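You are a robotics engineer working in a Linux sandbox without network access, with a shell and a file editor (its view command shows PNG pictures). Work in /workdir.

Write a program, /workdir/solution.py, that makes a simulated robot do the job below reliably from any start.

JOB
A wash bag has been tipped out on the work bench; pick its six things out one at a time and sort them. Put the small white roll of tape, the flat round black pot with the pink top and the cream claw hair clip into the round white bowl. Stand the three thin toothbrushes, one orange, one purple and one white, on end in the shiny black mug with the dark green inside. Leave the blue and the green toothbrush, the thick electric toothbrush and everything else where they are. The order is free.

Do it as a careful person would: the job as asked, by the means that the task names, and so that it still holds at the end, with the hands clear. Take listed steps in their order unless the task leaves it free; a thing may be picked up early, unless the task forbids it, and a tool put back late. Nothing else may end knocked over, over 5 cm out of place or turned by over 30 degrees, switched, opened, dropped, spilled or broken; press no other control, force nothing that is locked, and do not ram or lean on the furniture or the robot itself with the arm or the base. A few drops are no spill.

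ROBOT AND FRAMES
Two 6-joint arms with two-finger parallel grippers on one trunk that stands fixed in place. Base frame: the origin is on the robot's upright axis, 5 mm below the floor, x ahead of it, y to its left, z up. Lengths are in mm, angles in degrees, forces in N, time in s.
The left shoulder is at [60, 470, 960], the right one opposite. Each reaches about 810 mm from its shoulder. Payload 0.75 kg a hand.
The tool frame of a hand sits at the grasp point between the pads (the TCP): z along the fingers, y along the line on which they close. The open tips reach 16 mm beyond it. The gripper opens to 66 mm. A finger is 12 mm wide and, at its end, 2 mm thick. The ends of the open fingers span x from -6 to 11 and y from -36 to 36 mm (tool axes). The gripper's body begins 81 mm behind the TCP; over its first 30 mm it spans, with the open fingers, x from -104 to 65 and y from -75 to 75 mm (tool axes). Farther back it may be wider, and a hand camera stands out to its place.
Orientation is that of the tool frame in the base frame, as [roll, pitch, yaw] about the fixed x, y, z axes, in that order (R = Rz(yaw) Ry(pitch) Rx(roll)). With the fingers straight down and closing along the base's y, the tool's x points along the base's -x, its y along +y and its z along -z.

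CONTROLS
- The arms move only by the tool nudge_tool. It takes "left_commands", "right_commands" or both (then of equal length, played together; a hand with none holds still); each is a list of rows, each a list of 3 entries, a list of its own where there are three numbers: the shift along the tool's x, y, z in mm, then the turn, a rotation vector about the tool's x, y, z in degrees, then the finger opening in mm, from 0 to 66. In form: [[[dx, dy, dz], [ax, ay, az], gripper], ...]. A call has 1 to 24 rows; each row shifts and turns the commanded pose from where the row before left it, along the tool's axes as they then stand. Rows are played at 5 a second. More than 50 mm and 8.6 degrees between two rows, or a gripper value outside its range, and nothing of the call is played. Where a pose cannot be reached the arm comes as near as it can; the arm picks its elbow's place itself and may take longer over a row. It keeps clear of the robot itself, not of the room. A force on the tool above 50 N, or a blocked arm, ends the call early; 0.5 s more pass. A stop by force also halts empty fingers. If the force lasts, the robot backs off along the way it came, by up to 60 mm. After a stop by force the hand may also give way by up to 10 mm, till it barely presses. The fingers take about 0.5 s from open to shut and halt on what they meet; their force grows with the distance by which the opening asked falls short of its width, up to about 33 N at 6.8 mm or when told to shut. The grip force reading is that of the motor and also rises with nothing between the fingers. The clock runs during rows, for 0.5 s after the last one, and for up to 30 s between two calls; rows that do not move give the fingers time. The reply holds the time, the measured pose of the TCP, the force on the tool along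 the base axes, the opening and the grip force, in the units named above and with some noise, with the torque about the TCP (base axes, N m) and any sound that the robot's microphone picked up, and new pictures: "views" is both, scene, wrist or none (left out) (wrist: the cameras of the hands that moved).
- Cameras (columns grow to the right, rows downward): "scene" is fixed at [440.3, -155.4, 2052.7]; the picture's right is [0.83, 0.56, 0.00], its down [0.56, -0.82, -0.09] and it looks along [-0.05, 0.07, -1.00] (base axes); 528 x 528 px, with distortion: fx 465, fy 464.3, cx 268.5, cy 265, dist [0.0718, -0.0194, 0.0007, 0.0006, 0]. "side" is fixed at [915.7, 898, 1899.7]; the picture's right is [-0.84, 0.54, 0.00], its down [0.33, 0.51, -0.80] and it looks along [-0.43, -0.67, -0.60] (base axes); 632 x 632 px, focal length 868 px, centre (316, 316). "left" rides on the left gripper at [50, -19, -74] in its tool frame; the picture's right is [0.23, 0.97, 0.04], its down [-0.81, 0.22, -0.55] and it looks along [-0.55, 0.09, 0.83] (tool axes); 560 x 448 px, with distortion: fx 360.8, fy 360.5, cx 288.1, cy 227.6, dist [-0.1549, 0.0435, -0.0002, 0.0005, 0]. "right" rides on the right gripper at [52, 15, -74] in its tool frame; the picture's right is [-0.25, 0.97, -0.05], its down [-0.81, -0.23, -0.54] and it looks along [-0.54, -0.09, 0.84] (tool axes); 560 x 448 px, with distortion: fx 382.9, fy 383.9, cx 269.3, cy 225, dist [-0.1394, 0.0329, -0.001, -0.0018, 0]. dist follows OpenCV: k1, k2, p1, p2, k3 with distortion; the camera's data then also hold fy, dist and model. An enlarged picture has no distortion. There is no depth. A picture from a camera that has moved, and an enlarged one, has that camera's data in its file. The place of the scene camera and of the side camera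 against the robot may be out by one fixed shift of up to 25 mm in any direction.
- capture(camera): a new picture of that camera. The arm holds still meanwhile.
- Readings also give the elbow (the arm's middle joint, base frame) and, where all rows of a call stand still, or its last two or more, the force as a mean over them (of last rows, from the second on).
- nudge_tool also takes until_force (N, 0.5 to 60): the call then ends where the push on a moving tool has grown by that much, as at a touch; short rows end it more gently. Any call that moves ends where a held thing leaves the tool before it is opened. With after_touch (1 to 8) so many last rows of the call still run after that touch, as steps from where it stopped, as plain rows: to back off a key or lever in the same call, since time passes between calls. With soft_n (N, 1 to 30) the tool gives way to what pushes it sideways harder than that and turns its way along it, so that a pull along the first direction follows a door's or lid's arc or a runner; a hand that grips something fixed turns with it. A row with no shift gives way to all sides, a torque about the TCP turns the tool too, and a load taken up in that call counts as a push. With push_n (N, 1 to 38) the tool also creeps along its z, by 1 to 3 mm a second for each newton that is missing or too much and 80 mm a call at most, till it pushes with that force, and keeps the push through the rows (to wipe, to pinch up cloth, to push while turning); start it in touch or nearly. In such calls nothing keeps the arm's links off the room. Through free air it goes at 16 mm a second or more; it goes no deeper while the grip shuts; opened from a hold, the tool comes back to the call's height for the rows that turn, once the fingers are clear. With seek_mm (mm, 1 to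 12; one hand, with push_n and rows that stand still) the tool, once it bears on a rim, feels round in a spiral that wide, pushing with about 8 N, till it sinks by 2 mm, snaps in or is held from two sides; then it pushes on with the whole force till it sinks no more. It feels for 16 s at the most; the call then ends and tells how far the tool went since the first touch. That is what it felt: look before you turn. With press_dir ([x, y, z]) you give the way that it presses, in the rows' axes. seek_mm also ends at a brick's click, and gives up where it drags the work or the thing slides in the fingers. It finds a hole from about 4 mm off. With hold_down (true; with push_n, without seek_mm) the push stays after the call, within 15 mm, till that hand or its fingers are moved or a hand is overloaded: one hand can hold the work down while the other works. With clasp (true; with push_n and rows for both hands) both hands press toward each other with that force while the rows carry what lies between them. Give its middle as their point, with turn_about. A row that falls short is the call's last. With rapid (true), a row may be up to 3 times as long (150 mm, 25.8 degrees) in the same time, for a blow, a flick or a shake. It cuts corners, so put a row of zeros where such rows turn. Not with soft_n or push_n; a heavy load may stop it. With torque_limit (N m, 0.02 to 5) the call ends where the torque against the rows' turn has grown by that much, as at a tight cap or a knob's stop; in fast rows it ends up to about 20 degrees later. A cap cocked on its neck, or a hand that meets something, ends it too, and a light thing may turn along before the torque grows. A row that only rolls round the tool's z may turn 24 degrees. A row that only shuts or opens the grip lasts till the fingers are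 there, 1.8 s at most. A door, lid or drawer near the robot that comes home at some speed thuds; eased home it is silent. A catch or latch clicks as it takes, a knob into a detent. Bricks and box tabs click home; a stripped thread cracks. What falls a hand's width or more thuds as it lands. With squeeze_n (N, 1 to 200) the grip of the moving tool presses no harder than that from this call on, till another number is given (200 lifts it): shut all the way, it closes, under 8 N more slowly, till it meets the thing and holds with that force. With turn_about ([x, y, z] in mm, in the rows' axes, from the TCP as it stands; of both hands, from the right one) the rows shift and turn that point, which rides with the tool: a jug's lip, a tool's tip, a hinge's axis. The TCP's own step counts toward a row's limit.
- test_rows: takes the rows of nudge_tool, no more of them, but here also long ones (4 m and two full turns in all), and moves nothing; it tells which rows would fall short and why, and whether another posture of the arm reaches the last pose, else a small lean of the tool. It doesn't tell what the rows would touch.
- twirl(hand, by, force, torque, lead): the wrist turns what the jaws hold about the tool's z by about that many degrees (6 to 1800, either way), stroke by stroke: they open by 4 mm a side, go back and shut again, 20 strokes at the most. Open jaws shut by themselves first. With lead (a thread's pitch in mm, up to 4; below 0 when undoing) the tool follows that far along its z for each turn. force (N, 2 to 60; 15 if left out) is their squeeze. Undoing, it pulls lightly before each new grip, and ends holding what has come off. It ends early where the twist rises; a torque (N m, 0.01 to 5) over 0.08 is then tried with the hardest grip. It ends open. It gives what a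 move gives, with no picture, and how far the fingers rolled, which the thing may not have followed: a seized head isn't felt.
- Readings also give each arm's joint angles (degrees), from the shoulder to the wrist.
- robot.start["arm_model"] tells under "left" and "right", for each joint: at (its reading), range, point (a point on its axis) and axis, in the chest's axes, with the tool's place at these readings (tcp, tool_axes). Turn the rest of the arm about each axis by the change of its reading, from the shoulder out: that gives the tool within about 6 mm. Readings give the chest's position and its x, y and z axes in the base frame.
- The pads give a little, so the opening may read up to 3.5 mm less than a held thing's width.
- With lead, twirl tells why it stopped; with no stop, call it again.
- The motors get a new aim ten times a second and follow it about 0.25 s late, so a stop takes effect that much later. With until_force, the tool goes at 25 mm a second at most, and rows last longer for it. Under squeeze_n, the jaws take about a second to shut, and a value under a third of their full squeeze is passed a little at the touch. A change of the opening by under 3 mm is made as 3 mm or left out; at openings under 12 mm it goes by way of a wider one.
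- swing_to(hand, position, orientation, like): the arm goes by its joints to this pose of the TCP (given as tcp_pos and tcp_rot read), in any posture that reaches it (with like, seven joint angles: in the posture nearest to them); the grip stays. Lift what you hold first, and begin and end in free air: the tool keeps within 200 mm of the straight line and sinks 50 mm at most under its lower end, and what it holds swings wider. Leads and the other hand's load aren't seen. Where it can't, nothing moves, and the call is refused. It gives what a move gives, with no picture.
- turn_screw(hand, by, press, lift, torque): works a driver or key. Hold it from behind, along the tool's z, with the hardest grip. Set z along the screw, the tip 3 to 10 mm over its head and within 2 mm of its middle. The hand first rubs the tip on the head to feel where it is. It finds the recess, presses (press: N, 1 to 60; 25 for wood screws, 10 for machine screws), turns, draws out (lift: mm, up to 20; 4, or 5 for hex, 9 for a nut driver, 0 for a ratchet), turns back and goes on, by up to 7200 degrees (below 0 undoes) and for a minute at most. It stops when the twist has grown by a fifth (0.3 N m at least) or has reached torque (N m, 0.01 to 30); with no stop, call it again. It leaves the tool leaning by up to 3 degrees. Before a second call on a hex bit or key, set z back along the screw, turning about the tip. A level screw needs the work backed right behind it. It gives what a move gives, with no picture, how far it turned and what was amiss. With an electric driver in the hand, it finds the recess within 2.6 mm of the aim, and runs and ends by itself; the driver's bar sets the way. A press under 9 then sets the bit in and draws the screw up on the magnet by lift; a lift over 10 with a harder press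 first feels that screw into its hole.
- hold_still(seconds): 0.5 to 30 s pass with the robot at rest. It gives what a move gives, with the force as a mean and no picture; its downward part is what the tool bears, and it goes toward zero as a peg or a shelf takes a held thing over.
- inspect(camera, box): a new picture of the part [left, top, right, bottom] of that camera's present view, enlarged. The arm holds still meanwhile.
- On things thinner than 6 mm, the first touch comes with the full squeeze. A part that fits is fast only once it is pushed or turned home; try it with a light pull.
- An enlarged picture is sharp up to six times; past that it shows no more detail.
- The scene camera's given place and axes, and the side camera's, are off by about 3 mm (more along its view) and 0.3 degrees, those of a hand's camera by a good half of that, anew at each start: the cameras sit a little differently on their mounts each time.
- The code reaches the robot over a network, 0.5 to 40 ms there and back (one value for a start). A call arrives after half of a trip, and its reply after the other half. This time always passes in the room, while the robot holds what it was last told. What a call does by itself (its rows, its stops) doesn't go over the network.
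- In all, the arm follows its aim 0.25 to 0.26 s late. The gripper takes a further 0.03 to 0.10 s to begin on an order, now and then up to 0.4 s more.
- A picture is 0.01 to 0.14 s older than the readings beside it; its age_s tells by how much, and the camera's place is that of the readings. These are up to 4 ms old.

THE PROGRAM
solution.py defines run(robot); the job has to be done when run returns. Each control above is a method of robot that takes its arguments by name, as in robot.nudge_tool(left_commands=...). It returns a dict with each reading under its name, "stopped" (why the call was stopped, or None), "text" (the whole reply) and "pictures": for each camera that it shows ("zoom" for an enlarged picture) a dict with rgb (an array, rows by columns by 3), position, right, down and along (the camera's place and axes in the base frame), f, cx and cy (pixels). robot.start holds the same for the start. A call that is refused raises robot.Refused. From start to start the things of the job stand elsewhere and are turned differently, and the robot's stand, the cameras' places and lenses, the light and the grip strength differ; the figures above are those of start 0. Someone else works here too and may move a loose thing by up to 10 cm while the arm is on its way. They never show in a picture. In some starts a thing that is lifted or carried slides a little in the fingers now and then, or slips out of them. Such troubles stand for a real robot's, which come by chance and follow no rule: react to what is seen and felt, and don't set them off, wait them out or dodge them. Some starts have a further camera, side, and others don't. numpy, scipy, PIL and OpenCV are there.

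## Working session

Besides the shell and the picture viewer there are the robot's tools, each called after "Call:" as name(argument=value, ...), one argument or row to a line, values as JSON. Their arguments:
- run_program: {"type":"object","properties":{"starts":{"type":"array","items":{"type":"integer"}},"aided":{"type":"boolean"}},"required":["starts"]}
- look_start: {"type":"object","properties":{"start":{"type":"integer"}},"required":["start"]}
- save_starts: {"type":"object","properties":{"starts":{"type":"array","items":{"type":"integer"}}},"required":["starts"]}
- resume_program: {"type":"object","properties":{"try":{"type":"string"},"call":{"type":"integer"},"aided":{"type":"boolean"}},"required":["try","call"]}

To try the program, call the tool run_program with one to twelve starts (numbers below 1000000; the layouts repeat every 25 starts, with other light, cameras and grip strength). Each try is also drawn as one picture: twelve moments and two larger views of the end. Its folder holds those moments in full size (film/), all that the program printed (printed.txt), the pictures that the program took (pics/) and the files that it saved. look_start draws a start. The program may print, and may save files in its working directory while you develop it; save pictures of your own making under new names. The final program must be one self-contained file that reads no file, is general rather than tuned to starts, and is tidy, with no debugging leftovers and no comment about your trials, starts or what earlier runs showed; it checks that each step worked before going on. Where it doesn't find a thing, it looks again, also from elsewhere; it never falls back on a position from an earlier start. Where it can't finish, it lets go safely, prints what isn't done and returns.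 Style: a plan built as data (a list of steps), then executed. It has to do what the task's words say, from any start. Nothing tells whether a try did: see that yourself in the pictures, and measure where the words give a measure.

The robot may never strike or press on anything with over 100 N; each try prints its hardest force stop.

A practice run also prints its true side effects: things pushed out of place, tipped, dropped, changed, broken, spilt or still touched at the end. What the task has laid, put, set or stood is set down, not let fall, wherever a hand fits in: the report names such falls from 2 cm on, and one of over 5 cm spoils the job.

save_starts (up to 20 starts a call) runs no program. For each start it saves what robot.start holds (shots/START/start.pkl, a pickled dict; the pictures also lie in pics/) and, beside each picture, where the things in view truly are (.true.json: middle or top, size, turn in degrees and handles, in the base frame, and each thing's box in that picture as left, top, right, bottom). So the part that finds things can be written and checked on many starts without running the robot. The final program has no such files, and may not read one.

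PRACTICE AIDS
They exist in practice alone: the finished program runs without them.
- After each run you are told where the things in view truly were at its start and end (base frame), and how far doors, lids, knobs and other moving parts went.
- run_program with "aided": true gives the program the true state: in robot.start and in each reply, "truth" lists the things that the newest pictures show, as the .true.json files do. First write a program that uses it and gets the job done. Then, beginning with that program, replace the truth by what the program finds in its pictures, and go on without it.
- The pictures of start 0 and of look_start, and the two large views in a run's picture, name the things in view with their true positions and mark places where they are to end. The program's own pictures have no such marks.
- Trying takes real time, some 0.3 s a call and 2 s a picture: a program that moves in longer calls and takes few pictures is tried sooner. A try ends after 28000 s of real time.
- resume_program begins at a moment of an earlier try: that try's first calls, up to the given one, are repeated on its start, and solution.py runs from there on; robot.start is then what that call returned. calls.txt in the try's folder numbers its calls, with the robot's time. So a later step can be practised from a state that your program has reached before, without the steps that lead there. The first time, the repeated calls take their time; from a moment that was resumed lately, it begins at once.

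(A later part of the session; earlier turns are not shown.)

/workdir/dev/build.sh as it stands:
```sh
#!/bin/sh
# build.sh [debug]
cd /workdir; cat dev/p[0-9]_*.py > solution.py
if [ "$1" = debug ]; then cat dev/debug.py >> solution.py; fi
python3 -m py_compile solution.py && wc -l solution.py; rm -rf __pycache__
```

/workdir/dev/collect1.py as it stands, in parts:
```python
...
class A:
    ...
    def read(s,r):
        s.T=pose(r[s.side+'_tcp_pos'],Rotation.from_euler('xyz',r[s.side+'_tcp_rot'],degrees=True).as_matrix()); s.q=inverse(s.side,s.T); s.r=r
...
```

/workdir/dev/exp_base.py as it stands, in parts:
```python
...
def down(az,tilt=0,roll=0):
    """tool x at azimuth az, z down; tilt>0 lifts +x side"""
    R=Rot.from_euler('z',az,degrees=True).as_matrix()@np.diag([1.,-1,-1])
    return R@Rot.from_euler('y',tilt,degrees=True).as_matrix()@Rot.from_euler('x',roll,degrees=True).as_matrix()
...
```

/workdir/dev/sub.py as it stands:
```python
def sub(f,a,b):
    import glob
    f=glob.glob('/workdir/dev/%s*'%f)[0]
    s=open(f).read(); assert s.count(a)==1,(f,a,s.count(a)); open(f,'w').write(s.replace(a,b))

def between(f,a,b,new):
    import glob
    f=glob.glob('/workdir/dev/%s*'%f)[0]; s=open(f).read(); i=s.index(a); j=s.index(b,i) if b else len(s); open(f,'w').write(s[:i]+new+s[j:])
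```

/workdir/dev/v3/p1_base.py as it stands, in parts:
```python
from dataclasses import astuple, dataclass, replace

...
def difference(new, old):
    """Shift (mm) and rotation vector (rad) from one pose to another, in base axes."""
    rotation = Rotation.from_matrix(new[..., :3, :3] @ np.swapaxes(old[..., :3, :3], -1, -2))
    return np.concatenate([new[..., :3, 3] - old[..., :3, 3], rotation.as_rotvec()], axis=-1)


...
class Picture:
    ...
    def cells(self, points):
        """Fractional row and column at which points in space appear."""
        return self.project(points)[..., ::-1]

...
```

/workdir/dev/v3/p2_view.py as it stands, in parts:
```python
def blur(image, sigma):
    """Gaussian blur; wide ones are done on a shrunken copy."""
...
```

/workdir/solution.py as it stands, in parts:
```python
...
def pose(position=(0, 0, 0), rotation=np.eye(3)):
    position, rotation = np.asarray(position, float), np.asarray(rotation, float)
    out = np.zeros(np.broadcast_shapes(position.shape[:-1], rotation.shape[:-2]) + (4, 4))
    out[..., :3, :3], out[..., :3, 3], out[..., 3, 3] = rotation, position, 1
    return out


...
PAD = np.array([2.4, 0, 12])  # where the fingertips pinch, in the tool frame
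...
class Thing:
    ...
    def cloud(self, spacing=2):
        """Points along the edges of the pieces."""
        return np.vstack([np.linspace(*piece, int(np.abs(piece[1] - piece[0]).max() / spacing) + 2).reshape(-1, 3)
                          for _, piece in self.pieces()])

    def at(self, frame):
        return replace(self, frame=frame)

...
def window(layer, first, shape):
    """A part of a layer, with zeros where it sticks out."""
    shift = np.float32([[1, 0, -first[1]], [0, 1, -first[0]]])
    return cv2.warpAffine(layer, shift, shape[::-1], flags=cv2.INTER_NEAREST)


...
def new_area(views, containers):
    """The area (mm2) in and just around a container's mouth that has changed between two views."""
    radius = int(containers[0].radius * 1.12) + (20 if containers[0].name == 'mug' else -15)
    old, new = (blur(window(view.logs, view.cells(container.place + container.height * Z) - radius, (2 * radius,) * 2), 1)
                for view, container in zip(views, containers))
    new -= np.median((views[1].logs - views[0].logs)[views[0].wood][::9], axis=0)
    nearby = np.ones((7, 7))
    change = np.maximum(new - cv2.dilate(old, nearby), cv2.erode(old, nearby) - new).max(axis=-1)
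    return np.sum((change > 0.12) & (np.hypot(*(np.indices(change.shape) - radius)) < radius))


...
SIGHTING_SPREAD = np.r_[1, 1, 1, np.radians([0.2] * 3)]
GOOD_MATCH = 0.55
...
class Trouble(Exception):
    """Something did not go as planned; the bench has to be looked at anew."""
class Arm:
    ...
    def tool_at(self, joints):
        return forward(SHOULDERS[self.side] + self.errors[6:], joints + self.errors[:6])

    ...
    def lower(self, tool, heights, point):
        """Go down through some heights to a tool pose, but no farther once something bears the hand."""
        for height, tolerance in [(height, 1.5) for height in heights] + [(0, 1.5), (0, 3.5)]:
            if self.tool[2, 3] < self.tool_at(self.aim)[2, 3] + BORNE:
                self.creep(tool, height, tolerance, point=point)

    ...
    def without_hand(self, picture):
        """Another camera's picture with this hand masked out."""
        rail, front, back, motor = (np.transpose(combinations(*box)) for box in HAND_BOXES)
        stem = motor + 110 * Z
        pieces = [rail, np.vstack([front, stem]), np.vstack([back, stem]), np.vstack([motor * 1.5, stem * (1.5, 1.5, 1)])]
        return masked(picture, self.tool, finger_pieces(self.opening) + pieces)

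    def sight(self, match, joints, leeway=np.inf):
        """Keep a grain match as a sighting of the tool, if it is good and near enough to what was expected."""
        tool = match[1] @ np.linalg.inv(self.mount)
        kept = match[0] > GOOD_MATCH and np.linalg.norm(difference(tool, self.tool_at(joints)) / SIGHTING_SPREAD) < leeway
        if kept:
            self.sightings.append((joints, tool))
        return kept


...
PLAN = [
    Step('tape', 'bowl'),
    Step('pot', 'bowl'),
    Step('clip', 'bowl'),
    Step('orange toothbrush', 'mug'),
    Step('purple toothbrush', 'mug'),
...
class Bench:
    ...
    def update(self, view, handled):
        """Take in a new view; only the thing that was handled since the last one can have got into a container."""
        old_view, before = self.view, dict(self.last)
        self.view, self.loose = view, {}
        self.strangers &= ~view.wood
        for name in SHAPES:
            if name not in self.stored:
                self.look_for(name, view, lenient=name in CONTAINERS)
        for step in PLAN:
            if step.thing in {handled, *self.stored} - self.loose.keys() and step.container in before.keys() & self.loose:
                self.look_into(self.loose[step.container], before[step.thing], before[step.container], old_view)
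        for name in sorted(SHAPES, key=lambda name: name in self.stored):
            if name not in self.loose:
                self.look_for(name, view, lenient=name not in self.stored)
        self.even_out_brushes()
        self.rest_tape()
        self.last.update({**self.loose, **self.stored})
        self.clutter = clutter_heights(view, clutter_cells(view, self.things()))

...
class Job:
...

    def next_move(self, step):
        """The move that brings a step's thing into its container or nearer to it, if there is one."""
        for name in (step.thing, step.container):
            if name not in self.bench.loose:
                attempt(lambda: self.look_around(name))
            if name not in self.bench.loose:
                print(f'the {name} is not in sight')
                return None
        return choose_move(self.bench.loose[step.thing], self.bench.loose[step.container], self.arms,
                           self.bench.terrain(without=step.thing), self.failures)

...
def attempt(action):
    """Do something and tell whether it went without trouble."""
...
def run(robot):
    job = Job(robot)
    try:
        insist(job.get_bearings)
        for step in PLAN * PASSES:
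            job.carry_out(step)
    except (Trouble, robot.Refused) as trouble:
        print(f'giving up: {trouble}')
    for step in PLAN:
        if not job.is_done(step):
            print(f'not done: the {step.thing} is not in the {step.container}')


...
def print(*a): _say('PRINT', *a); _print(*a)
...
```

```bash
cd /workdir && mkdir -p dev/v4 && cp dev/p[0-9]_*.py dev/v4/ && python3 - <<'E'
exec(open('dev/sub.py').read())
sub('p1','from dataclasses import astuple', '''"""Sorts the things of a wash bag: tape, pot and hair clip into the bowl, three toothbrushes into the mug.

The scene camera finds the things by their colours and outlines. Each hand finds its own true place by
matching the bench's wood grain, and checks a thing or a container from close by before it goes down.
A thing that no arm can bring straight to its container is first laid on free wood within reach.
A step of the PLAN counts as done once a fresh view shows its thing in the container.
"""
from dataclasses import astuple''')
s=open('dev/p2_view.py').read()
print(repr(s[:60]))
open('dev/p2_view.py','w').write('\n\n'+s.lstrip('\n'))
s=open('dev/p1_base.py').read(); open('dev/p1_base.py','w').write(s.rstrip('\n')+'\n')
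sub('p3','''    old, new = (blur(window(view.logs, view.cells(container.place + container.height * Z) - radius, (2 * radius,) * 2), 1)
                for view, container in zip(views, containers))
''','''    old, new = (blur(window(view.logs, view.cells(one.place + one.height * Z) - radius, (2 * radius,) * 2), 1)
                for view, one in zip(views, containers))
''')
sub('p5','''        pieces = [rail, np.vstack([front, stem]), np.vstack([back, stem]), np.vstack([motor * 1.5, stem * (1.5, 1.5, 1)])]
''','''        wrist = np.vstack([motor * 1.5, stem * (1.5, 1.5, 1)])
        pieces = [rail, np.vstack([front, stem]), np.vstack([back, stem]), wrist]
''')
sub('p5','''        kept = match[0] > GOOD_MATCH and np.linalg.norm(difference(tool, self.tool_at(joints)) / SIGHTING_SPREAD) < leeway
''','''        surprise = np.linalg.norm(difference(tool, self.tool_at(joints)) / SIGHTING_SPREAD)
        kept = match[0] > GOOD_MATCH and surprise < leeway
''')
sub('p7','''        for step in PLAN:
            if step.thing in {handled, *self.stored} - self.loose.keys() and step.container in before.keys() & self.loose:
''','''        off_bench = {handled, *self.stored} - self.loose.keys()
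        for step in PLAN:
            if step.thing in off_bench and step.container in before and step.container in self.loose:
''')
E
sh dev/build.sh; python3 - <<'E'
import ast,collections
src=open('/workdir/solution.py').read(); t=ast.parse(src)
names=collections.Counter()
for n in ast.walk(t):
    if isinstance(n,ast.Name) and isinstance(n.ctx,ast.Load): names[n.id]+=1
    if isinstance(n,ast.Attribute) and isinstance(n.ctx,ast.Load): names[n.attr]+=1
for n in ast.walk(t):
    if isinstance(n,(ast.FunctionDef,ast.ClassDef)) and not names[n.name]: print('unused def',n.name)
    if isinstance(n,ast.Name) and isinstance(n.ctx,ast.Store) and not names[n.id]: print('unused var',n.id,n.lineno)
    if isinstance(n,ast.Attribute) and isinstance(n.ctx,ast.Store) and not names[n.attr]: print('unused attr',n.attr,n.lineno)
    if isinstance(n,(ast.Import,ast.ImportFrom)):
        for a in n.names:
            if not names[a.asname or a.name]: print('unused import',a.name)
    if isinstance(n,ast.FunctionDef):
        used={m.id for m in ast.walk(n) if isinstance(m,ast.Name) and isinstance(m.ctx,ast.Load)}
        for a in n.args.args:
            if a.arg not in used and a.arg not in('self','cls'): print('unused arg',n.name,a.arg)
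        for m in ast.walk(n):
            if isinstance(m,ast.Name) and isinstance(m.ctx,ast.Store) and m.id not in used and m.id!='_': print('unused local',n.name,m.id)
E
grep -n -i -E "truth|debug|start[0-9]|run [0-9]|open\(|pickle|trial" solution.py; awk 'length>120' solution.py
```

```text
'\n\ndef blur(image, sigma):\n    """Gaussian blur; wide ones ar'
1478 solution.py
unused def run
unused var _ 125
unused var _ 535
unused var _ 554
unused var _ 717
unused var _ 853
unused var _ 1440
unused var _ 498
unused var _ 707
unused var _ 432
unused var _ 1464
unused var _ 359
unused var _ 440
unused var _ 740
unused var _ 424
unused var _ 428
unused var _ 480
unused var _ 1293
545:        trials = [model.nudged(0, 0, yaw) for yaw in shape.yaws]
546:        trials = trials or [model.nudged(0, 0, 0, growth) for growth in (-0.1, 0, 0.1)]
549:        for trial in trials:
551:                      for colour, mask in silhouette(self.view, trial, margin=9)[1].items() if colour]
558:                yield trials[which[cell]].nudged(*(place - model.place)[:2])
661:    trials = np.transpose(combinations(np.arange(-6, 7.0), np.arange(-6, 7.0), np.arange(-10, 11.0)))
662:    rough = trials[contrast(trials, soft, 3).argmax()]
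```

```bash
cd /workdir && python3 - <<'E'
exec(open('dev/sub.py').read())
sub('p7','''    def next_move(self, step):
''','''    def give_up(self):
        """Lower whatever is still held onto what lies under it, and let go there."""
        move = self.carrying
        if move:
            held = move.thing.at(move.arm.tool @ np.linalg.inv(move.grasp))
            gap = held.cloud(8)[:, 2].min() - self.bench.view.level
            attempt(lambda: move.arm.lower(pose(-gap * Z) @ move.arm.tool, np.arange(10, gap, 20)[::-1], PAD))
            attempt(self.let_go)

    def next_move(self, step):
''')
sub('p7','''        print(f'giving up: {trouble}')
''','''        print(f'giving up: {trouble}')
        job.give_up()
''')
E
sh dev/build.sh; cat >> solution.py <<'E'


def _fail(self):
    raise Trouble('test of the last resort')
Job.put = lambda self, move: _fail(self)
E
```

```text
1488 solution.py
```

Call:
run_program(
  starts=[300],
  aided=true,
)

```text
start 300: the program ran to its end; ended at 72 s after 43 calls; force stops 0; side effects: none; picture: runs/019_start300/film.png
truly, at the start (base frame, mm): tape roll middle [526.0, -62.0, 920.0], turned 77.0 degrees; washing bowl middle [537.0, 235.0, 941.0], turned -5.0 degrees; gel pot middle [418.0, -39.0, 920.0], turned 81.0 degrees; hair clip middle [477.0, -240.0, 930.0], turned 162.0 degrees; toothbrush middle [566.0, -97.0, 919.0], turned 82.0 degrees; tooth mug middle [502.0, -413.0, 964.0], turned -167.0 degrees; toothbrush middle [595.0, -116.0, 919.0], turned -95.0 degrees; toothbrush middle [486.0, -77.0, 919.0], turned 84.0 degrees; cleaning cloth middle [521.0, 527.0, 914.0], its own corners [[613.0, 449.0, 914.0], [599.0, 614.0, 914.0], [434.0, 603.0, 914.0], [448.0, 438.0, 915.0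]], 100% lying open; fifth hair clip jaw middle [483.0, -228.0, 930.0], turned to -0.0 degrees (shut 0.0, open 45.0); saline bottle cap middle [649.0, -193.0, 1014.0], turned -41.0 degrees; folded glasses middle [584.0, 710.0, 933.0], turned -105.0 degrees; saline bottle middle [649.0, -193.0, 965.0], turned -41.0 degrees
truly, at the end (base frame, mm): tape roll middle [528.0, -59.0, 920.0], turned 75.0 degrees; washing bowl middle [537.0, 235.0, 941.0], turned -5.0 degrees; gel pot middle [418.0, -39.0, 920.0], turned 81.0 degrees; hair clip middle [477.0, -240.0, 930.0], turned 162.0 degrees; toothbrush middle [566.0, -97.0, 919.0], turned 82.0 degrees; tooth mug middle [502.0, -413.0, 964.0], turned -167.0 degrees; toothbrush middle [595.0, -116.0, 919.0], turned -95.0 degrees; toothbrush middle [486.0, -77.0, 919.0], turned 84.0 degrees; fifth hair clip jaw middle [483.0, -228.0, 930.0], turned to -0.0 degrees (shut 0.0, open 45.0); saline bottle cap middle [649.0, -193.0, 1014.0], turned -41.0 degrees; saline bottle middle [649.0, -193.0, 965.0], turned -41.0 degrees; battery tester middle [720.0, -95.0, 927.0], turned -65.0 degrees; battery tester slider middle [752.0, -120.0, 941.0], slid to -0.0 (shut 0.0, open 15.0); rechargeable battery middle [691.0, 113.0, 923.0], turned -137.0 degrees; rechargeable battery middle [712.0, 91.0, 923.0], turned -137.0 degrees; dental drawer middle [548.0, 52.0, 772.0], slid to 0.0 (shut 0.0, open 348.0)
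truly, parts that move: fifth hair clip jaw turns from 0 (shut) to 45 (open) degrees: -0 at the start, -0 to -0 on the way, -0 at the end; second monday morning lid turns from 0 (shut) to 115 (open) degrees: -0 at the start, -0 to -0 on the way, -0 at the end; second tuesday morning lid turns from 0 (shut) to 115 (open) degrees: -0 at the start, -0 to -0 on the way, -0 at the end; dental drawer slides from 0 (shut) to 348 (open) mm: 0 at the start, 0 to 0 on the way, 0 at the end; pill crusher lever turns from -75 (shut) to 0 (open) degrees: -75 at the start, -75 to -75 on the way, -75 at the end; battery tester slider slides from 0 (shut) to 15 (open) mm: -0 at the start, -0 to -0 on the way, -0 at the end
test of the last resort
test of the last resort
test of the last resort
test of the last resort
giving up: test of the last resort
not done: the tape is not in the bowl
not done: the pot is not in the bowl
not done: the clip is not in the bowl
not done: the orange toothbrush is not in the mug
not done: the purple toothbrush is not in the mug
not done: the white toothbrush is not in the mug
```

```bash
cd /workdir && sh dev/build.sh && tail -5 solution.py && md5sum solution.py
```

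```text
1488 solution.py
        print(f'giving up: {trouble}')
        job.give_up()
    for step in PLAN:
        if not job.is_done(step):
            print(f'not done: the {step.thing} is not in the {step.container}')
2255e22a1d22a8c04bd9af1bee752cbf  solution.py
```

Call:
run_program(
  starts=[401,402,403,404,406,407,408,410],
)

```text
start 401: the program ran to its end; ended at 367 s after 241 calls; force stops 0; side effects: none; picture: runs/020_start401/film.png
truly, at the start (base frame, mm): tape roll middle [460.0, 84.0, 831.0], turned 104.0 degrees; washing bowl middle [384.0, 279.0, 845.0], turned 65.0 degrees; gel pot middle [344.0, -12.0, 825.0], turned 69.0 degrees; hair clip middle [348.0, -78.0, 835.0], turned 7.0 degrees; toothbrush middle [594.0, -14.0, 824.0], turned -2.0 degrees; tooth mug middle [504.0, -154.0, 865.0], turned 127.0 degrees; toothbrush middle [476.0, 68.0, 824.0], turned 95.0 degrees; toothbrush middle [428.0, 59.0, 824.0], turned 111.0 degrees; fifth hair clip jaw middle [347.0, -91.0, 835.0], turned to -0.0 degrees (shut 0.0, open 45.0); saline bottle cap middle [638.0, -94.0, 908.0], turned -64.0 degrees; battery tester middle [562.0, 78.0, 831.0], turned -80.0 degrees; battery tester slider middle [585.0, 48.0, 844.0], slid to -0.0 (shut 0.0, open 13.0); saline bottle middle [638.0, -94.0, 865.0], turned -64.0 degrees
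truly, at the end (base frame, mm): tape roll middle [383.0, 304.0, 829.0], turned 15.0 degrees; washing bowl middle [384.0, 284.0, 845.0], turned 65.0 degrees; gel pot middle [383.0, 289.0, 845.0], turned 62.0 degrees; hair clip middle [391.0, 253.0, 863.0], turned 8.0 degrees; toothbrush middle [512.0, -132.0, 899.0], turned 27.0 degrees; tooth mug middle [504.0, -154.0, 865.0], turned 126.0 degrees; toothbrush middle [525.0, -144.0, 897.0], turned -11.0 degrees; toothbrush middle [524.0, -162.0, 893.0], turned -5.0 degrees; second monday morning lid middle [409.0, -604.0, 837.0], turned to -0.0 degrees (shut 0.0, open 115.0); cleaning cloth middle [377.0, 604.0, 820.0], its own corners [[469.0, 548.0, 820.0], [434.0, 691.0, 820.0], [289.0, 659.0, 820.0], [325.0, 515.0, 821.0]], 100% lying open; second tuesday morning lid middle [413.0, -630.0, 837.0], turned to -0.0 degrees (shut 0.0, open 115.0); second wednesday morning lid middle [416.0, -656.0, 837.0], turned to -0.0 degrees (shut 0.0, open 115.0); second thursday morning lid middle [420.0, -682.0, 837.0], turned to -0.0 degrees (shut 0.0, open 115.0); second friday morning lid middle [423.0, -708.0, 837.0], turned to -0.0 degrees (shut 0.0, open 115.0); morning pill organiser middle [423.0, -681.0, 827.0], turned -82.0 degrees; second saturday morning lid middle [427.0, -734.0, 837.0], turned to -0.0 degrees (shut 0.0, open 115.0)
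truly, parts that move: fifth hair clip jaw turns from 0 (shut) to 45 (open) degrees: -0 at the start, -0 to -0 on the way, -0 at the end; battery tester slider slides from 0 (shut) to 13 (open) mm: -0 at the start, -0 to -0 on the way, -0 at the end; second monday morning lid turns from 0 (shut) to 115 (open) degrees: -0 at the start, -0 to -0 on the way, -0 at the end; second tuesday morning lid turns from 0 (shut) to 115 (open) degrees: -0 at the start, -0 to -0 on the way, -0 at the end; second wednesday morning lid turns from 0 (shut) to 115 (open) degrees: -0 at the start, -0 to -0 on the way, -0 at the end; second thursday morning lid turns from 0 (shut) to 115 (open) degrees: -0 at the start, -0 to -0 on the way, -0 at the end; pill crusher lever turns from -75 (shut) to 0 (open) degrees: -75 at the start, -75 to -75 on the way, -75 at the end; second friday morning lid turns from 0 (shut) to 115 (open) degrees: -0 at the start, -0 to -0 on the way, -0 at the end
stopped in row 5 (right hand): the held thing left the tool; the commanded pose is now the measured one

start 402: the program ran to its end; ended at 521 s after 420 calls; force stops 0; side effects: none; picture: runs/020_start402/film.png
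truly, at the start (base frame, mm): tape roll middle [535.0, -143.0, 922.0], turned 88.0 degrees; washing bowl middle [527.0, 112.0, 934.0], turned -139.0 degrees; gel pot middle [431.0, -134.0, 913.0], turned -155.0 degrees; hair clip middle [401.0, -265.0, 924.0], turned -57.0 degrees; toothbrush middle [584.0, -176.0, 912.0], turned 90.0 degrees; tooth mug middle [536.0, -503.0, 957.0], turned 62.0 degrees; toothbrush middle [550.0, -169.0, 912.0], turned 88.0 degrees; toothbrush middle [510.0, -169.0, 912.0], turned 84.0 degrees; fifth hair clip jaw middle [389.0, -271.0, 923.0], turned to -0.0 degrees (shut 0.0, open 45.0); cleaning cloth middle [506.0, 445.0, 907.0], its own corners [[603.0, 373.0, 907.0], [578.0, 536.0, 907.0], [414.0, 515.0, 907.0], [439.0, 351.0, 908.0]], 100% lying open; folded glasses middle [558.0, 631.0, 926.0], turned -102.0 degrees
truly, at the end (base frame, mm): tape roll middle [538.0, 94.0, 916.0], turned 61.0 degrees; washing bowl middle [527.0, 112.0, 934.0], turned -139.0 degrees; gel pot middle [522.0, 132.0, 925.0], turned -112.0 degrees; hair clip middle [532.0, 84.0, 948.0], turned -124.0 degrees; toothbrush middle [558.0, -504.0, 988.0], turned -5.0 degrees; tooth mug middle [536.0, -502.0, 957.0], turned 62.0 degrees; toothbrush middle [554.0, -515.0, 991.0], turned -10.0 degrees; toothbrush middle [515.0, -165.0, 912.0], turned 84.0 degrees; cleaning cloth middle [506.0, 445.0, 907.0], its own corners [[603.0, 373.0, 907.0], [578.0, 536.0, 907.0], [414.0, 515.0, 907.0], [439.0, 351.0, 908.0]], 100% lying open; folded glasses middle [558.0, 631.0, 926.0], turned -102.0 degrees; second monday morning lid middle [419.0, -904.0, 926.0], turned to -0.0 degrees (shut 0.0, open 115.0)
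truly, parts that move: fifth hair clip jaw turns from 0 (shut) to 45 (open) degrees: -0 at the start, -0 to -0 on the way, -0 at the end; second monday morning lid turns from 0 (shut) to 115 (open) degrees: -0 at the start, -0 to -0 on the way, -0 at the end; battery tester slider slides from 0 (shut) to 15 (open) mm: -0 at the start, -0 to -0 on the way, -0 at the end; pill crusher lever turns from -75 (shut) to 0 (open) degrees: -75 at the start, -75 to -75 on the way, -75 at the end; dental drawer slides from 0 (shut) to 348 (open) mm: 0 at the start, 0 to 0 on the way, 0 at the end
the fingers did not get down beside the tape
the fingers did not get down beside the tape
the fingers did not get down beside the tape
the orange toothbrush is not in sight
the orange toothbrush is not in sight
the orange toothbrush is not in sight
not done: the orange toothbrush is not in the mug

start 403: the program ran to its end; ended at 358 s after 300 calls; force stops 0; side effects: none; picture: runs/020_start403/film.png
truly, at the start (base frame, mm): tape roll middle [497.0, -129.0, 913.0], turned 87.0 degrees; washing bowl middle [507.0, 187.0, 928.0], turned 87.0 degrees; gel pot middle [377.0, -69.0, 905.0], turned 162.0 degrees; hair clip middle [382.0, -295.0, 916.0], turned 91.0 degrees; toothbrush middle [552.0, -282.0, 903.0], turned 92.0 degrees; tooth mug middle [475.0, -427.0, 947.0], turned -29.0 degrees; toothbrush middle [517.0, -162.0, 903.0], turned 84.0 degrees; toothbrush middle [470.0, -157.0, 903.0], turned 82.0 degrees; fifth hair clip jaw middle [398.0, -297.0, 916.0], turned to -0.0 degrees (shut 0.0, open 45.0); cleaning cloth middle [483.0, 448.0, 898.0], its own corners [[576.0, 375.0, 898.0], [556.0, 536.0, 898.0], [395.0, 519.0, 898.0],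 [415.0, 358.0, 899.0]], 100% lying open; folded glasses middle [538.0, 629.0, 916.0], turned -103.0 degrees; battery tester slider middle [636.0, -170.0, 925.0], slid to -0.0 (shut 0.0, open 14.0)
truly, at the end (base frame, mm): tape roll middle [505.0, 161.0, 908.0], turned 59.0 degrees; washing bowl middle [508.0, 187.0, 928.0], turned 87.0 degrees; gel pot middle [520.0, 205.0, 917.0], turned -53.0 degrees; hair clip middle [487.0, 178.0, 934.0], turned -63.0 degrees; toothbrush middle [493.0, -436.0, 981.0], turned -8.0 degrees; tooth mug middle [475.0, -426.0, 947.0], turned -29.0 degrees; toothbrush middle [451.0, -423.0, 978.0], turned -168.0 degrees; toothbrush middle [488.0, -404.0, 980.0], turned 97.0 degrees; cleaning cloth middle [483.0, 448.0, 898.0], its own corners [[576.0, 375.0, 898.0], [556.0, 536.0, 898.0], [395.0, 519.0, 898.0], [415.0, 358.0, 899.0]], 100% lying open; folded glasses middle [538.0, 629.0, 916.0], turned -103.0 degrees; second monday morning lid middle [364.0, -872.0, 916.0], turned to -0.0 degrees (shut 0.0, open 115.0); tablet middle [589.0, -663.0, 902.0], turned -109.0 degrees; tablet middle [600.0, -631.0, 902.0], turned -109.0 degrees; tablet middle [611.0, -598.0, 902.0], turned -109.0 degrees
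truly, parts that move: fifth hair clip jaw turns from 0 (shut) to 45 (open) degrees: -0 at the start, -0 to -0 on the way, -0 at the end; battery tester slider slides from 0 (shut) to 14 (open) mm: -0 at the start, -0 to -0 on the way, -0 at the end; second monday morning lid turns from 0 (shut) to 115 (open) degrees: -0 at the start, -0 to -0 on the way, -0 at the end; pill crusher lever turns from -75 (shut) to 0 (open) degrees: -75 at the start, -75 to -75 on the way, -75 at the end; nebuliser power switch turns from -11 (shut) to 11 (open) degrees: -11 at the start, -11 to -11 on the way, -11 at the end
the tape is no longer where it was

start 404: the program ran to its end; ended at 340 s after 234 calls; force stops 0; side effects: none; picture: runs/020_start404/film.png
truly, at the start (base frame, mm): tape roll middle [435.0, -23.0, 849.0], turned 84.0 degrees; washing bowl middle [422.0, 193.0, 864.0], turned -24.0 degrees; gel pot middle [349.0, 20.0, 842.0], turned -164.0 degrees; hair clip middle [375.0, -202.0, 852.0], turned -162.0 degrees; toothbrush middle [492.0, -88.0, 840.0], turned 79.0 degrees; tooth mug middle [452.0, -303.0, 881.0], turned 176.0 degrees; toothbrush middle [450.0, -42.0, 840.0], turned 84.0 degrees; toothbrush middle [414.0, -51.0, 840.0], turned 85.0 degrees; fifth hair clip jaw middle [373.0, -188.0, 852.0], turned to -0.0 degrees (shut 0.0, open 45.0); saline bottle cap middle [580.0, -182.0, 938.0], turned -154.0 degrees; saline bottle middle [580.0, -182.0, 887.0], turned -154.0 degrees; rechargeable battery middle [567.0, 118.0, 843.0], turned -82.0 degrees; rechargeable battery middle [594.0, 121.0, 843.0], turned -82.0 degrees; pill crusher lever middle [649.0, -351.0, 926.0], turned to -75.0 degrees (shut -75.0,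 open 0.0); battery tester middle [610.0, -34.0, 847.0], turned -94.0 degrees; battery tray middle [606.0, 124.0, 840.0], turned -82.0 degrees
truly, at the end (base frame, mm): tape roll middle [411.0, 213.0, 845.0], turned -113.0 degrees; washing bowl middle [420.0, 192.0, 864.0], turned -24.0 degrees; gel pot middle [424.0, 172.0, 854.0], turned -166.0 degrees; hair clip middle [432.0, 162.0, 880.0], turned -121.0 degrees; toothbrush middle [438.0, -324.0, 920.0], turned -92.0 degrees; tooth mug middle [452.0, -303.0, 881.0], turned 176.0 degrees; toothbrush middle [475.0, -298.0, 915.0], turned -29.0 degrees; toothbrush middle [455.0, -323.0, 913.0], turned -98.0 degrees; second monday morning lid middle [279.0, -718.0, 852.0], turned to -0.0 degrees (shut 0.0, open 115.0); second tuesday morning lid middle [279.0, -743.0, 852.0], turned to -0.0 degrees (shut 0.0, open 115.0); second wednesday morning lid middle [278.0, -769.0, 852.0], turned to -0.0 degrees (shut 0.0, open 115.0); cleaning cloth middle [446.0, 520.0, 836.0], its own corners [[530.0, 448.0, 836.0], [518.0, 600.0, 836.0], [366.0, 590.0, 835.0], [378.0, 438.0, 836.0]], 100% lying open; second thursday morning lid middle [277.0, -795.0, 852.0], turned to -0.0 degrees (shut 0.0, open 115.0); morning pill organiser middle [280.0, -795.0, 842.0], turned -92.0 degrees; tablet middle [492.0, -529.0, 839.0], turned -139.0 degrees; second friday morning lid middle [277.0, -820.0, 852.0], turned to -0.0 degrees (shut 0.0, open 115.0)
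truly, parts that move: fifth hair clip jaw turns from 0 (shut) to 45 (open) degrees: -0 at the start, -0 to -0 on the way, -0 at the end; pill crusher lever turns from -75 (shut) to 0 (open) degrees: -75 at the start, -75 to -75 on the way, -75 at the end; battery tester slider slides from 0 (shut) to 14 (open) mm: -0 at the start, -0 to -0 on the way, -0 at the end; second monday morning lid turns from 0 (shut) to 115 (open) degrees: -0 at the start, -0 to -0 on the way, -0 at the end; second tuesday morning lid turns from 0 (shut) to 115 (open) degrees: -0 at the start, -0 to -0 on the way, -0 at the end; second wednesday morning lid turns from 0 (shut) to 115 (open) degrees: -0 at the start, -0 to -0 on the way, -0 at the end; second thursday morning lid turns from 0 (shut) to 115 (open) degrees: -0 at the start, -0 to -0 on the way, -0 at the end; second friday morning lid turns from 0 (shut) to 115 (open) degrees: -0 at the start, -0 to -0 on the way, -0 at the end
the fingers did not close on the orange toothbrush

start 406: the program ran to its end; ended at 356 s after 257 calls; force stops 0; side effects: none; picture: runs/020_start406/film.png
truly, at the start (base frame, mm): tape roll middle [425.0, -84.0, 851.0], turned 91.0 degrees; washing bowl middle [428.0, 214.0, 866.0], turned -51.0 degrees; gel pot middle [362.0, 43.0, 844.0], turned -15.0 degrees; hair clip middle [307.0, -147.0, 855.0], turned 10.0 degrees; toothbrush middle [505.0, -139.0, 842.0], turned -87.0 degrees; tooth mug middle [371.0, -348.0, 883.0], turned 91.0 degrees; toothbrush middle [454.0, -110.0, 842.0], turned 98.0 degrees; toothbrush middle [409.0, -103.0, 842.0], turned 88.0 degrees; fifth hair clip jaw middle [307.0, -162.0, 855.0], turned to -0.0 degrees (shut 0.0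, open 45.0); saline bottle cap middle [585.0, -215.0, 933.0], turned -82.0 degrees; saline bottle middle [585.0, -215.0, 886.0], turned -82.0 degrees; rechargeable battery middle [596.0, 52.0, 846.0], turned -76.0 degrees; pill crusher lever middle [634.0, -361.0, 928.0], turned to -75.0 degrees (shut -75.0, open 0.0); rechargeable battery middle [625.0, 60.0, 846.0], turned -76.0 degrees; comb middle [573.0, 274.0, 836.0], turned -100.0 degrees
truly, at the end (base frame, mm): tape roll middle [445.0, 193.0, 847.0], turned 95.0 degrees; washing bowl middle [430.0, 212.0, 866.0], turned -51.0 degrees; gel pot middle [449.0, 195.0, 864.0], turned -135.0 degrees; hair clip middle [405.0, 217.0, 867.0], turned -106.0 degrees; toothbrush middle [353.0, -365.0, 917.0], turned -100.0 degrees; tooth mug middle [371.0, -348.0, 883.0], turned 91.0 degrees; toothbrush middle [382.0, -368.0, 916.0], turned -94.0 degrees; toothbrush middle [369.0, -367.0, 914.0], turned -94.0 degrees; cleaning cloth middle [375.0, 456.0, 837.0], its own corners [[467.0, 394.0, 837.0], [437.0, 543.0, 837.0], [287.0, 517.0, 837.0], [317.0, 367.0, 838.0]], 100% lying open; second monday morning lid middle [350.0, -790.0, 854.0], turned to -0.0 degrees (shut 0.0, open 115.0); second tuesday morning lid middle [352.0, -816.0, 854.0], turned to -0.0 degrees (shut 0.0, open 115.0); tablet middle [523.0, -549.0, 841.0], turned -63.0 degrees; second wednesday morning lid middle [355.0, -842.0, 854.0], turned to -0.0 degrees (shut 0.0, open 115.0); tablet middle [536.0, -575.0, 841.0], turned -63.0 degrees; water jug middle [542.0, 383.0, 898.0], turned 48.0 degrees; tablet middle [549.0, -601.0, 841.0], turned -63.0 degrees
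truly, parts that move: fifth hair clip jaw turns from 0 (shut) to 45 (open) degrees: -0 at the start, -0 to 45 on the way, -0 at the end; pill crusher lever turns from -75 (shut) to 0 (open) degrees: -75 at the start, -75 to -75 on the way, -75 at the end; second monday morning lid turns from 0 (shut) to 115 (open) degrees: -0 at the start, -0 to -0 on the way, -0 at the end; second tuesday morning lid turns from 0 (shut) to 115 (open) degrees: -0 at the start, -0 to -0 on the way, -0 at the end; second wednesday morning lid turns from 0 (shut) to 115 (open) degrees: -0 at the start, -0 to -0 on the way, -0 at the end; battery tester slider slides from 0 (shut) to 14 (open) mm: -0 at the start, -0 to -0 on the way, -0 at the end; dental drawer slides from 0 (shut) to 320 (open) mm: 0 at the start, 0 to 0 on the way, 0 at the end; tablet drawer slides from 0 (shut) to 320 (open) mm: 0 at the start, 0 to 0 on the way, 0 at the end
the fingers did not close on the clip
the mug is no longer where it was

start 407: the program ran to its end; ended at 436 s after 314 calls; force stops 0; side effects: none; picture: runs/020_start407/film.png
truly, at the start (base frame, mm): tape roll middle [470.0, -87.0, 904.0], turned 93.0 degrees; washing bowl middle [398.0, 242.0, 918.0], turned -116.0 degrees; gel pot middle [341.0, -36.0, 895.0], turned 164.0 degrees; hair clip middle [371.0, -209.0, 906.0], turned 88.0 degrees; toothbrush middle [542.0, -88.0, 894.0], turned 113.0 degrees; tooth mug middle [530.0, -423.0, 938.0], turned 180.0 degrees; toothbrush middle [487.0, -109.0, 894.0], turned 94.0 degrees; toothbrush middle [455.0, -116.0, 894.0], turned 91.0 degrees; fifth hair clip jaw middle [386.0, -211.0, 906.0], turned to -0.0 degrees (shut 0.0, open 45.0); cleaning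 cloth middle [392.0, 485.0, 889.0], its own corners [[492.0, 423.0, 889.0], [455.0, 580.0, 889.0], [296.0, 545.0, 889.0], [334.0, 387.0, 890.0]], 100% lying open; water jug middle [568.0, 505.0, 949.0], turned 53.0 degrees; folded glasses middle [426.0, 671.0, 907.0], turned -97.0 degrees; saline bottle cap middle [638.0, -265.0, 1000.0], turned -42.0 degrees; saline bottle middle [639.0, -265.0, 946.0], turned -42.0 degrees; scarf ring middle [581.0, 629.0, 894.0], turned 93.0 degrees; comb middle [566.0, 282.0, 888.0], turned -120.0 degrees
truly, at the end (base frame, mm): tape roll middle [397.0, 223.0, 899.0], turned 64.0 degrees; washing bowl middle [398.0, 243.0, 918.0], turned -115.0 degrees; gel pot middle [417.0, 226.0, 916.0], turned -168.0 degrees; hair clip middle [393.0, 263.0, 916.0], turned -168.0 degrees; toothbrush middle [550.0, -402.0, 978.0], turned 8.0 degrees; tooth mug middle [530.0, -423.0, 938.0], turned 180.0 degrees; toothbrush middle [556.0, -428.0, 974.0], turned -51.0 degrees; toothbrush middle [540.0, -447.0, 970.0], turned -45.0 degrees; cleaning cloth middle [392.0, 485.0, 889.0], its own corners [[492.0, 423.0, 889.0], [455.0, 580.0, 889.0], [296.0, 545.0, 889.0], [334.0, 387.0, 890.0]], 100% lying open; folded glasses middle [426.0, 671.0, 907.0], turned -97.0 degrees; water jug middle [568.0, 505.0, 949.0], turned 53.0 degrees; fifth hair clip jaw middle [392.0, 277.0, 914.0], turned to -0.0 degrees (shut 0.0, open 45.0); second monday morning lid middle [421.0, -838.0, 908.0], turned to -0.0 degrees (shut 0.0, open 115.0); second tuesday morning lid middle [424.0, -866.0, 908.0], turned to -0.0 degrees (shut 0.0, open 115.0); second wednesday morning lid middle [428.0, -894.0, 908.0], turned to -0.0 degrees (shut 0.0, open 115.0)
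truly, parts that move: fifth hair clip jaw turns from 0 (shut) to 45 (open) degrees: -0 at the start, -0 to -0 on the way, -0 at the end; second monday morning lid turns from 0 (shut) to 115 (open) degrees: -0 at the start, -0 to -0 on the way, -0 at the end; second tuesday morning lid turns from 0 (shut) to 115 (open) degrees: -0 at the start, -0 to -0 on the way, -0 at the end; pill crusher lever turns from -75 (shut) to 0 (open) degrees: -75 at the start, -75 to -75 on the way, -75 at the end; battery tester slider slides from 0 (shut) to 14 (open) mm: -0 at the start, -0 to -0 on the way, -0 at the end; dental drawer slides from 0 (shut) to 341 (open) mm: -0 at the start, -0 to -0 on the way, -0 at the end; second wednesday morning lid turns from 0 (shut) to 115 (open) degrees: -0 at the start, -0 to -0 on the way, -0 at the end
the mug is no longer where it was

start 408: the program ran to its end; ended at 423 s after 317 calls; force stops 0; side effects: none; picture: runs/020_start408/film.png
truly, at the start (base frame, mm): tape roll middle [533.0, 38.0, 840.0], turned 96.0 degrees; washing bowl middle [484.0, 309.0, 853.0], turned 76.0 degrees; gel pot middle [421.0, 3.0, 832.0], turned -179.0 degrees; hair clip middle [478.0, -77.0, 843.0], turned -149.0 degrees; toothbrush middle [580.0, 63.0, 830.0], turned 102.0 degrees; tooth mug middle [587.0, -182.0, 871.0], turned -60.0 degrees; toothbrush middle [546.0, 18.0, 830.0], turned 101.0 degrees; toothbrush middle [518.0, 13.0, 830.0], turned 100.0 degrees; fifth hair clip jaw middle [473.0, -64.0, 842.0], turned to -0.0 degrees (shut 0.0, open 45.0)
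truly, at the end (base frame, mm): tape roll middle [484.0, 289.0, 835.0], turned 96.0 degrees; washing bowl middle [484.0, 309.0, 853.0], turned 76.0 degrees; gel pot middle [482.0, 287.0, 852.0], turned 174.0 degrees; hair clip middle [480.0, 326.0, 850.0], turned -177.0 degrees; toothbrush middle [595.0, -202.0, 904.0], turned -34.0 degrees; tooth mug middle [587.0, -182.0, 871.0], turned -60.0 degrees; toothbrush middle [609.0, -182.0, 901.0], turned -24.0 degrees; toothbrush middle [603.0, -191.0, 901.0], turned -30.0 degrees; cleaning cloth middle [437.0, 562.0, 826.0], its own corners [[532.0, 510.0, 826.0], [491.0, 653.0, 826.0], [346.0, 614.0, 826.0], [388.0, 470.0, 827.0]], 100% lying open; folded glasses middle [461.0, 736.0, 843.0], turned -94.0 degrees; second monday morning lid middle [520.0, -657.0, 843.0], turned to -0.0 degrees (shut 0.0, open 115.0); second tuesday morning lid middle [525.0, -683.0, 843.0], turned to -0.0 degrees (shut 0.0, open 115.0); fifth hair clip jaw middle [481.0, 340.0, 849.0], turned to -0.0 degrees (shut 0.0, open 45.0); second wednesday morning lid middle [529.0, -708.0, 843.0], turned to -0.0 degrees (shut 0.0, open 115.0)
truly, parts that move: fifth hair clip jaw turns from 0 (shut) to 45 (open) degrees: -0 at the start, -0 to 5.7 on the way, -0 at the end; second monday morning lid turns from 0 (shut) to 115 (open) degrees: -0 at the start, -0 to -0 on the way, -0 at the end; second tuesday morning lid turns from 0 (shut) to 115 (open) degrees: -0 at the start, -0 to -0 on the way, -0 at the end; second wednesday morning lid turns from 0 (shut) to 115 (open) degrees: -0 at the start, -0 to -0 on the way, -0 at the end; pill crusher lever turns from -75 (shut) to 0 (open) degrees: -75 at the start, -75 to -75 on the way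, -75 at the end; battery tester slider slides from 0 (shut) to 13 (open) mm: -0 at the start, -0 to -0 on the way, -0 at the end; tablet drawer slides from 0 (shut) to 315 (open) mm: 0 at the start, 0 to 0 on the way, 0 at the end

start 410: the program ran to its end; ended at 411 s after 309 calls; force stops 0; side effects: none; picture: runs/020_start410/film.png
truly, at the start (base frame, mm): tape roll middle [466.0, 132.0, 931.0], turned 98.0 degrees; washing bowl middle [412.0, 343.0, 947.0], turned -64.0 degrees; gel pot middle [394.0, 27.0, 925.0], turned 124.0 degrees; hair clip middle [378.0, -64.0, 935.0], turned 102.0 degrees; toothbrush middle [553.0, 117.0, 923.0], turned 103.0 degrees; tooth mug middle [501.0, -201.0, 968.0], turned -144.0 degrees; toothbrush middle [493.0, 85.0, 923.0], turned 93.0 degrees; toothbrush middle [455.0, 85.0, 923.0], turned 93.0 degrees; second monday morning lid middle [439.0, -646.0, 937.0], turned to -0.0 degrees (shut 0.0, open 115.0); second tuesday morning lid middle [443.0, -674.0, 937.0], turned to -0.0 degrees (shut 0.0, open 115.0); cleaning cloth middle [373.0, 702.0, 918.0], its own corners [[477.0, 642.0, 918.0], [434.0, 801.0, 918.0], [273.0, 761.0, 918.0], [316.0, 601.0, 919.0]], 100% lying open; second wednesday morning lid middle [447.0, -703.0, 937.0], turned to -0.0 degrees (shut 0.0, open 115.0); comb middle [572.0, 545.0, 917.0], turned -77.0 degrees; second thursday morning lid middle [452.0, -731.0, 937.0], turned to -0.0 degrees (shut 0.0, open 115.0); morning pill organiser middle [455.0, -731.0, 926.0], turned -81.0 degrees; second friday morning lid middle [456.0, -759.0, 937.0], turned to -0.0 degrees (shut 0.0, open 115.0)
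truly, at the end (base frame, mm): tape roll middle [422.0, 333.0, 928.0], turned 125.0 degrees; washing bowl middle [413.0, 343.0, 947.0], turned -64.0 degrees; gel pot middle [434.0, 338.0, 946.0], turned 90.0 degrees; hair clip middle [388.0, 368.0, 948.0], turned 47.0 degrees; toothbrush middle [501.0, -175.0, 1004.0], turned 54.0 degrees; tooth mug middle [501.0, -201.0, 968.0], turned -144.0 degrees; toothbrush middle [511.0, -181.0, 999.0], turned 49.0 degrees; toothbrush middle [523.0, -191.0, 999.0], turned 49.0 degrees; second monday morning lid middle [439.0, -646.0, 937.0], turned to -0.0 degrees (shut 0.0, open 115.0); cleaning cloth middle [373.0, 702.0, 918.0], its own corners [[477.0, 642.0, 918.0], [434.0, 801.0, 918.0], [273.0, 761.0, 918.0], [316.0, 601.0, 919.0]], 100% lying open; second tuesday morning lid middle [443.0, -674.0, 937.0], turned to -0.0 degrees (shut 0.0, open 115.0); second wednesday morning lid middle [447.0, -703.0, 937.0], turned to -0.0 degrees (shut 0.0, open 115.0); fifth hair clip jaw middle [396.0, 356.0, 951.0], turned to -0.0 degrees (shut 0.0, open 45.0); second thursday morning lid middle [452.0, -731.0, 937.0], turned to -0.0 degrees (shut 0.0, open 115.0); morning pill organiser middle [455.0, -731.0, 926.0], turned -81.0 degrees; second friday morning lid middle [456.0, -759.0, 937.0], turned to -0.0 degrees (shut 0.0, open 115.0)
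truly, parts that move: second monday morning lid turns from 0 (shut) to 115 (open) degrees: -0 at the start, -0 to -0 on the way, -0 at the end; second tuesday morning lid turns from 0 (shut) to 115 (open) degrees: -0 at the start, -0 to -0 on the way, -0 at the end; second wednesday morning lid turns from 0 (shut) to 115 (open) degrees: -0 at the start, -0 to -0 on the way, -0 at the end; second thursday morning lid turns from 0 (shut) to 115 (open) degrees: -0 at the start, -0 to -0 on the way, -0 at the end; second friday morning lid turns from 0 (shut) to 115 (open) degrees: -0 at the start, -0 to -0 on the way, -0 at the end; second saturday morning lid turns from 0 (shut) to 115 (open) degrees: -0 at the start, -0 to -0 on the way, -0 at the end; fifth hair clip jaw turns from 0 (shut) to 45 (open) degrees: -0 at the start, -0 to -0 on the way, -0 at the end; battery tester slider slides from 0 (shut) to 15 (open) mm: -0 at the start, -0 to -0 on the way, -0 at the end
stopped in row 5 (right hand): the held thing left the tool; the commanded pose is now the measured one
```

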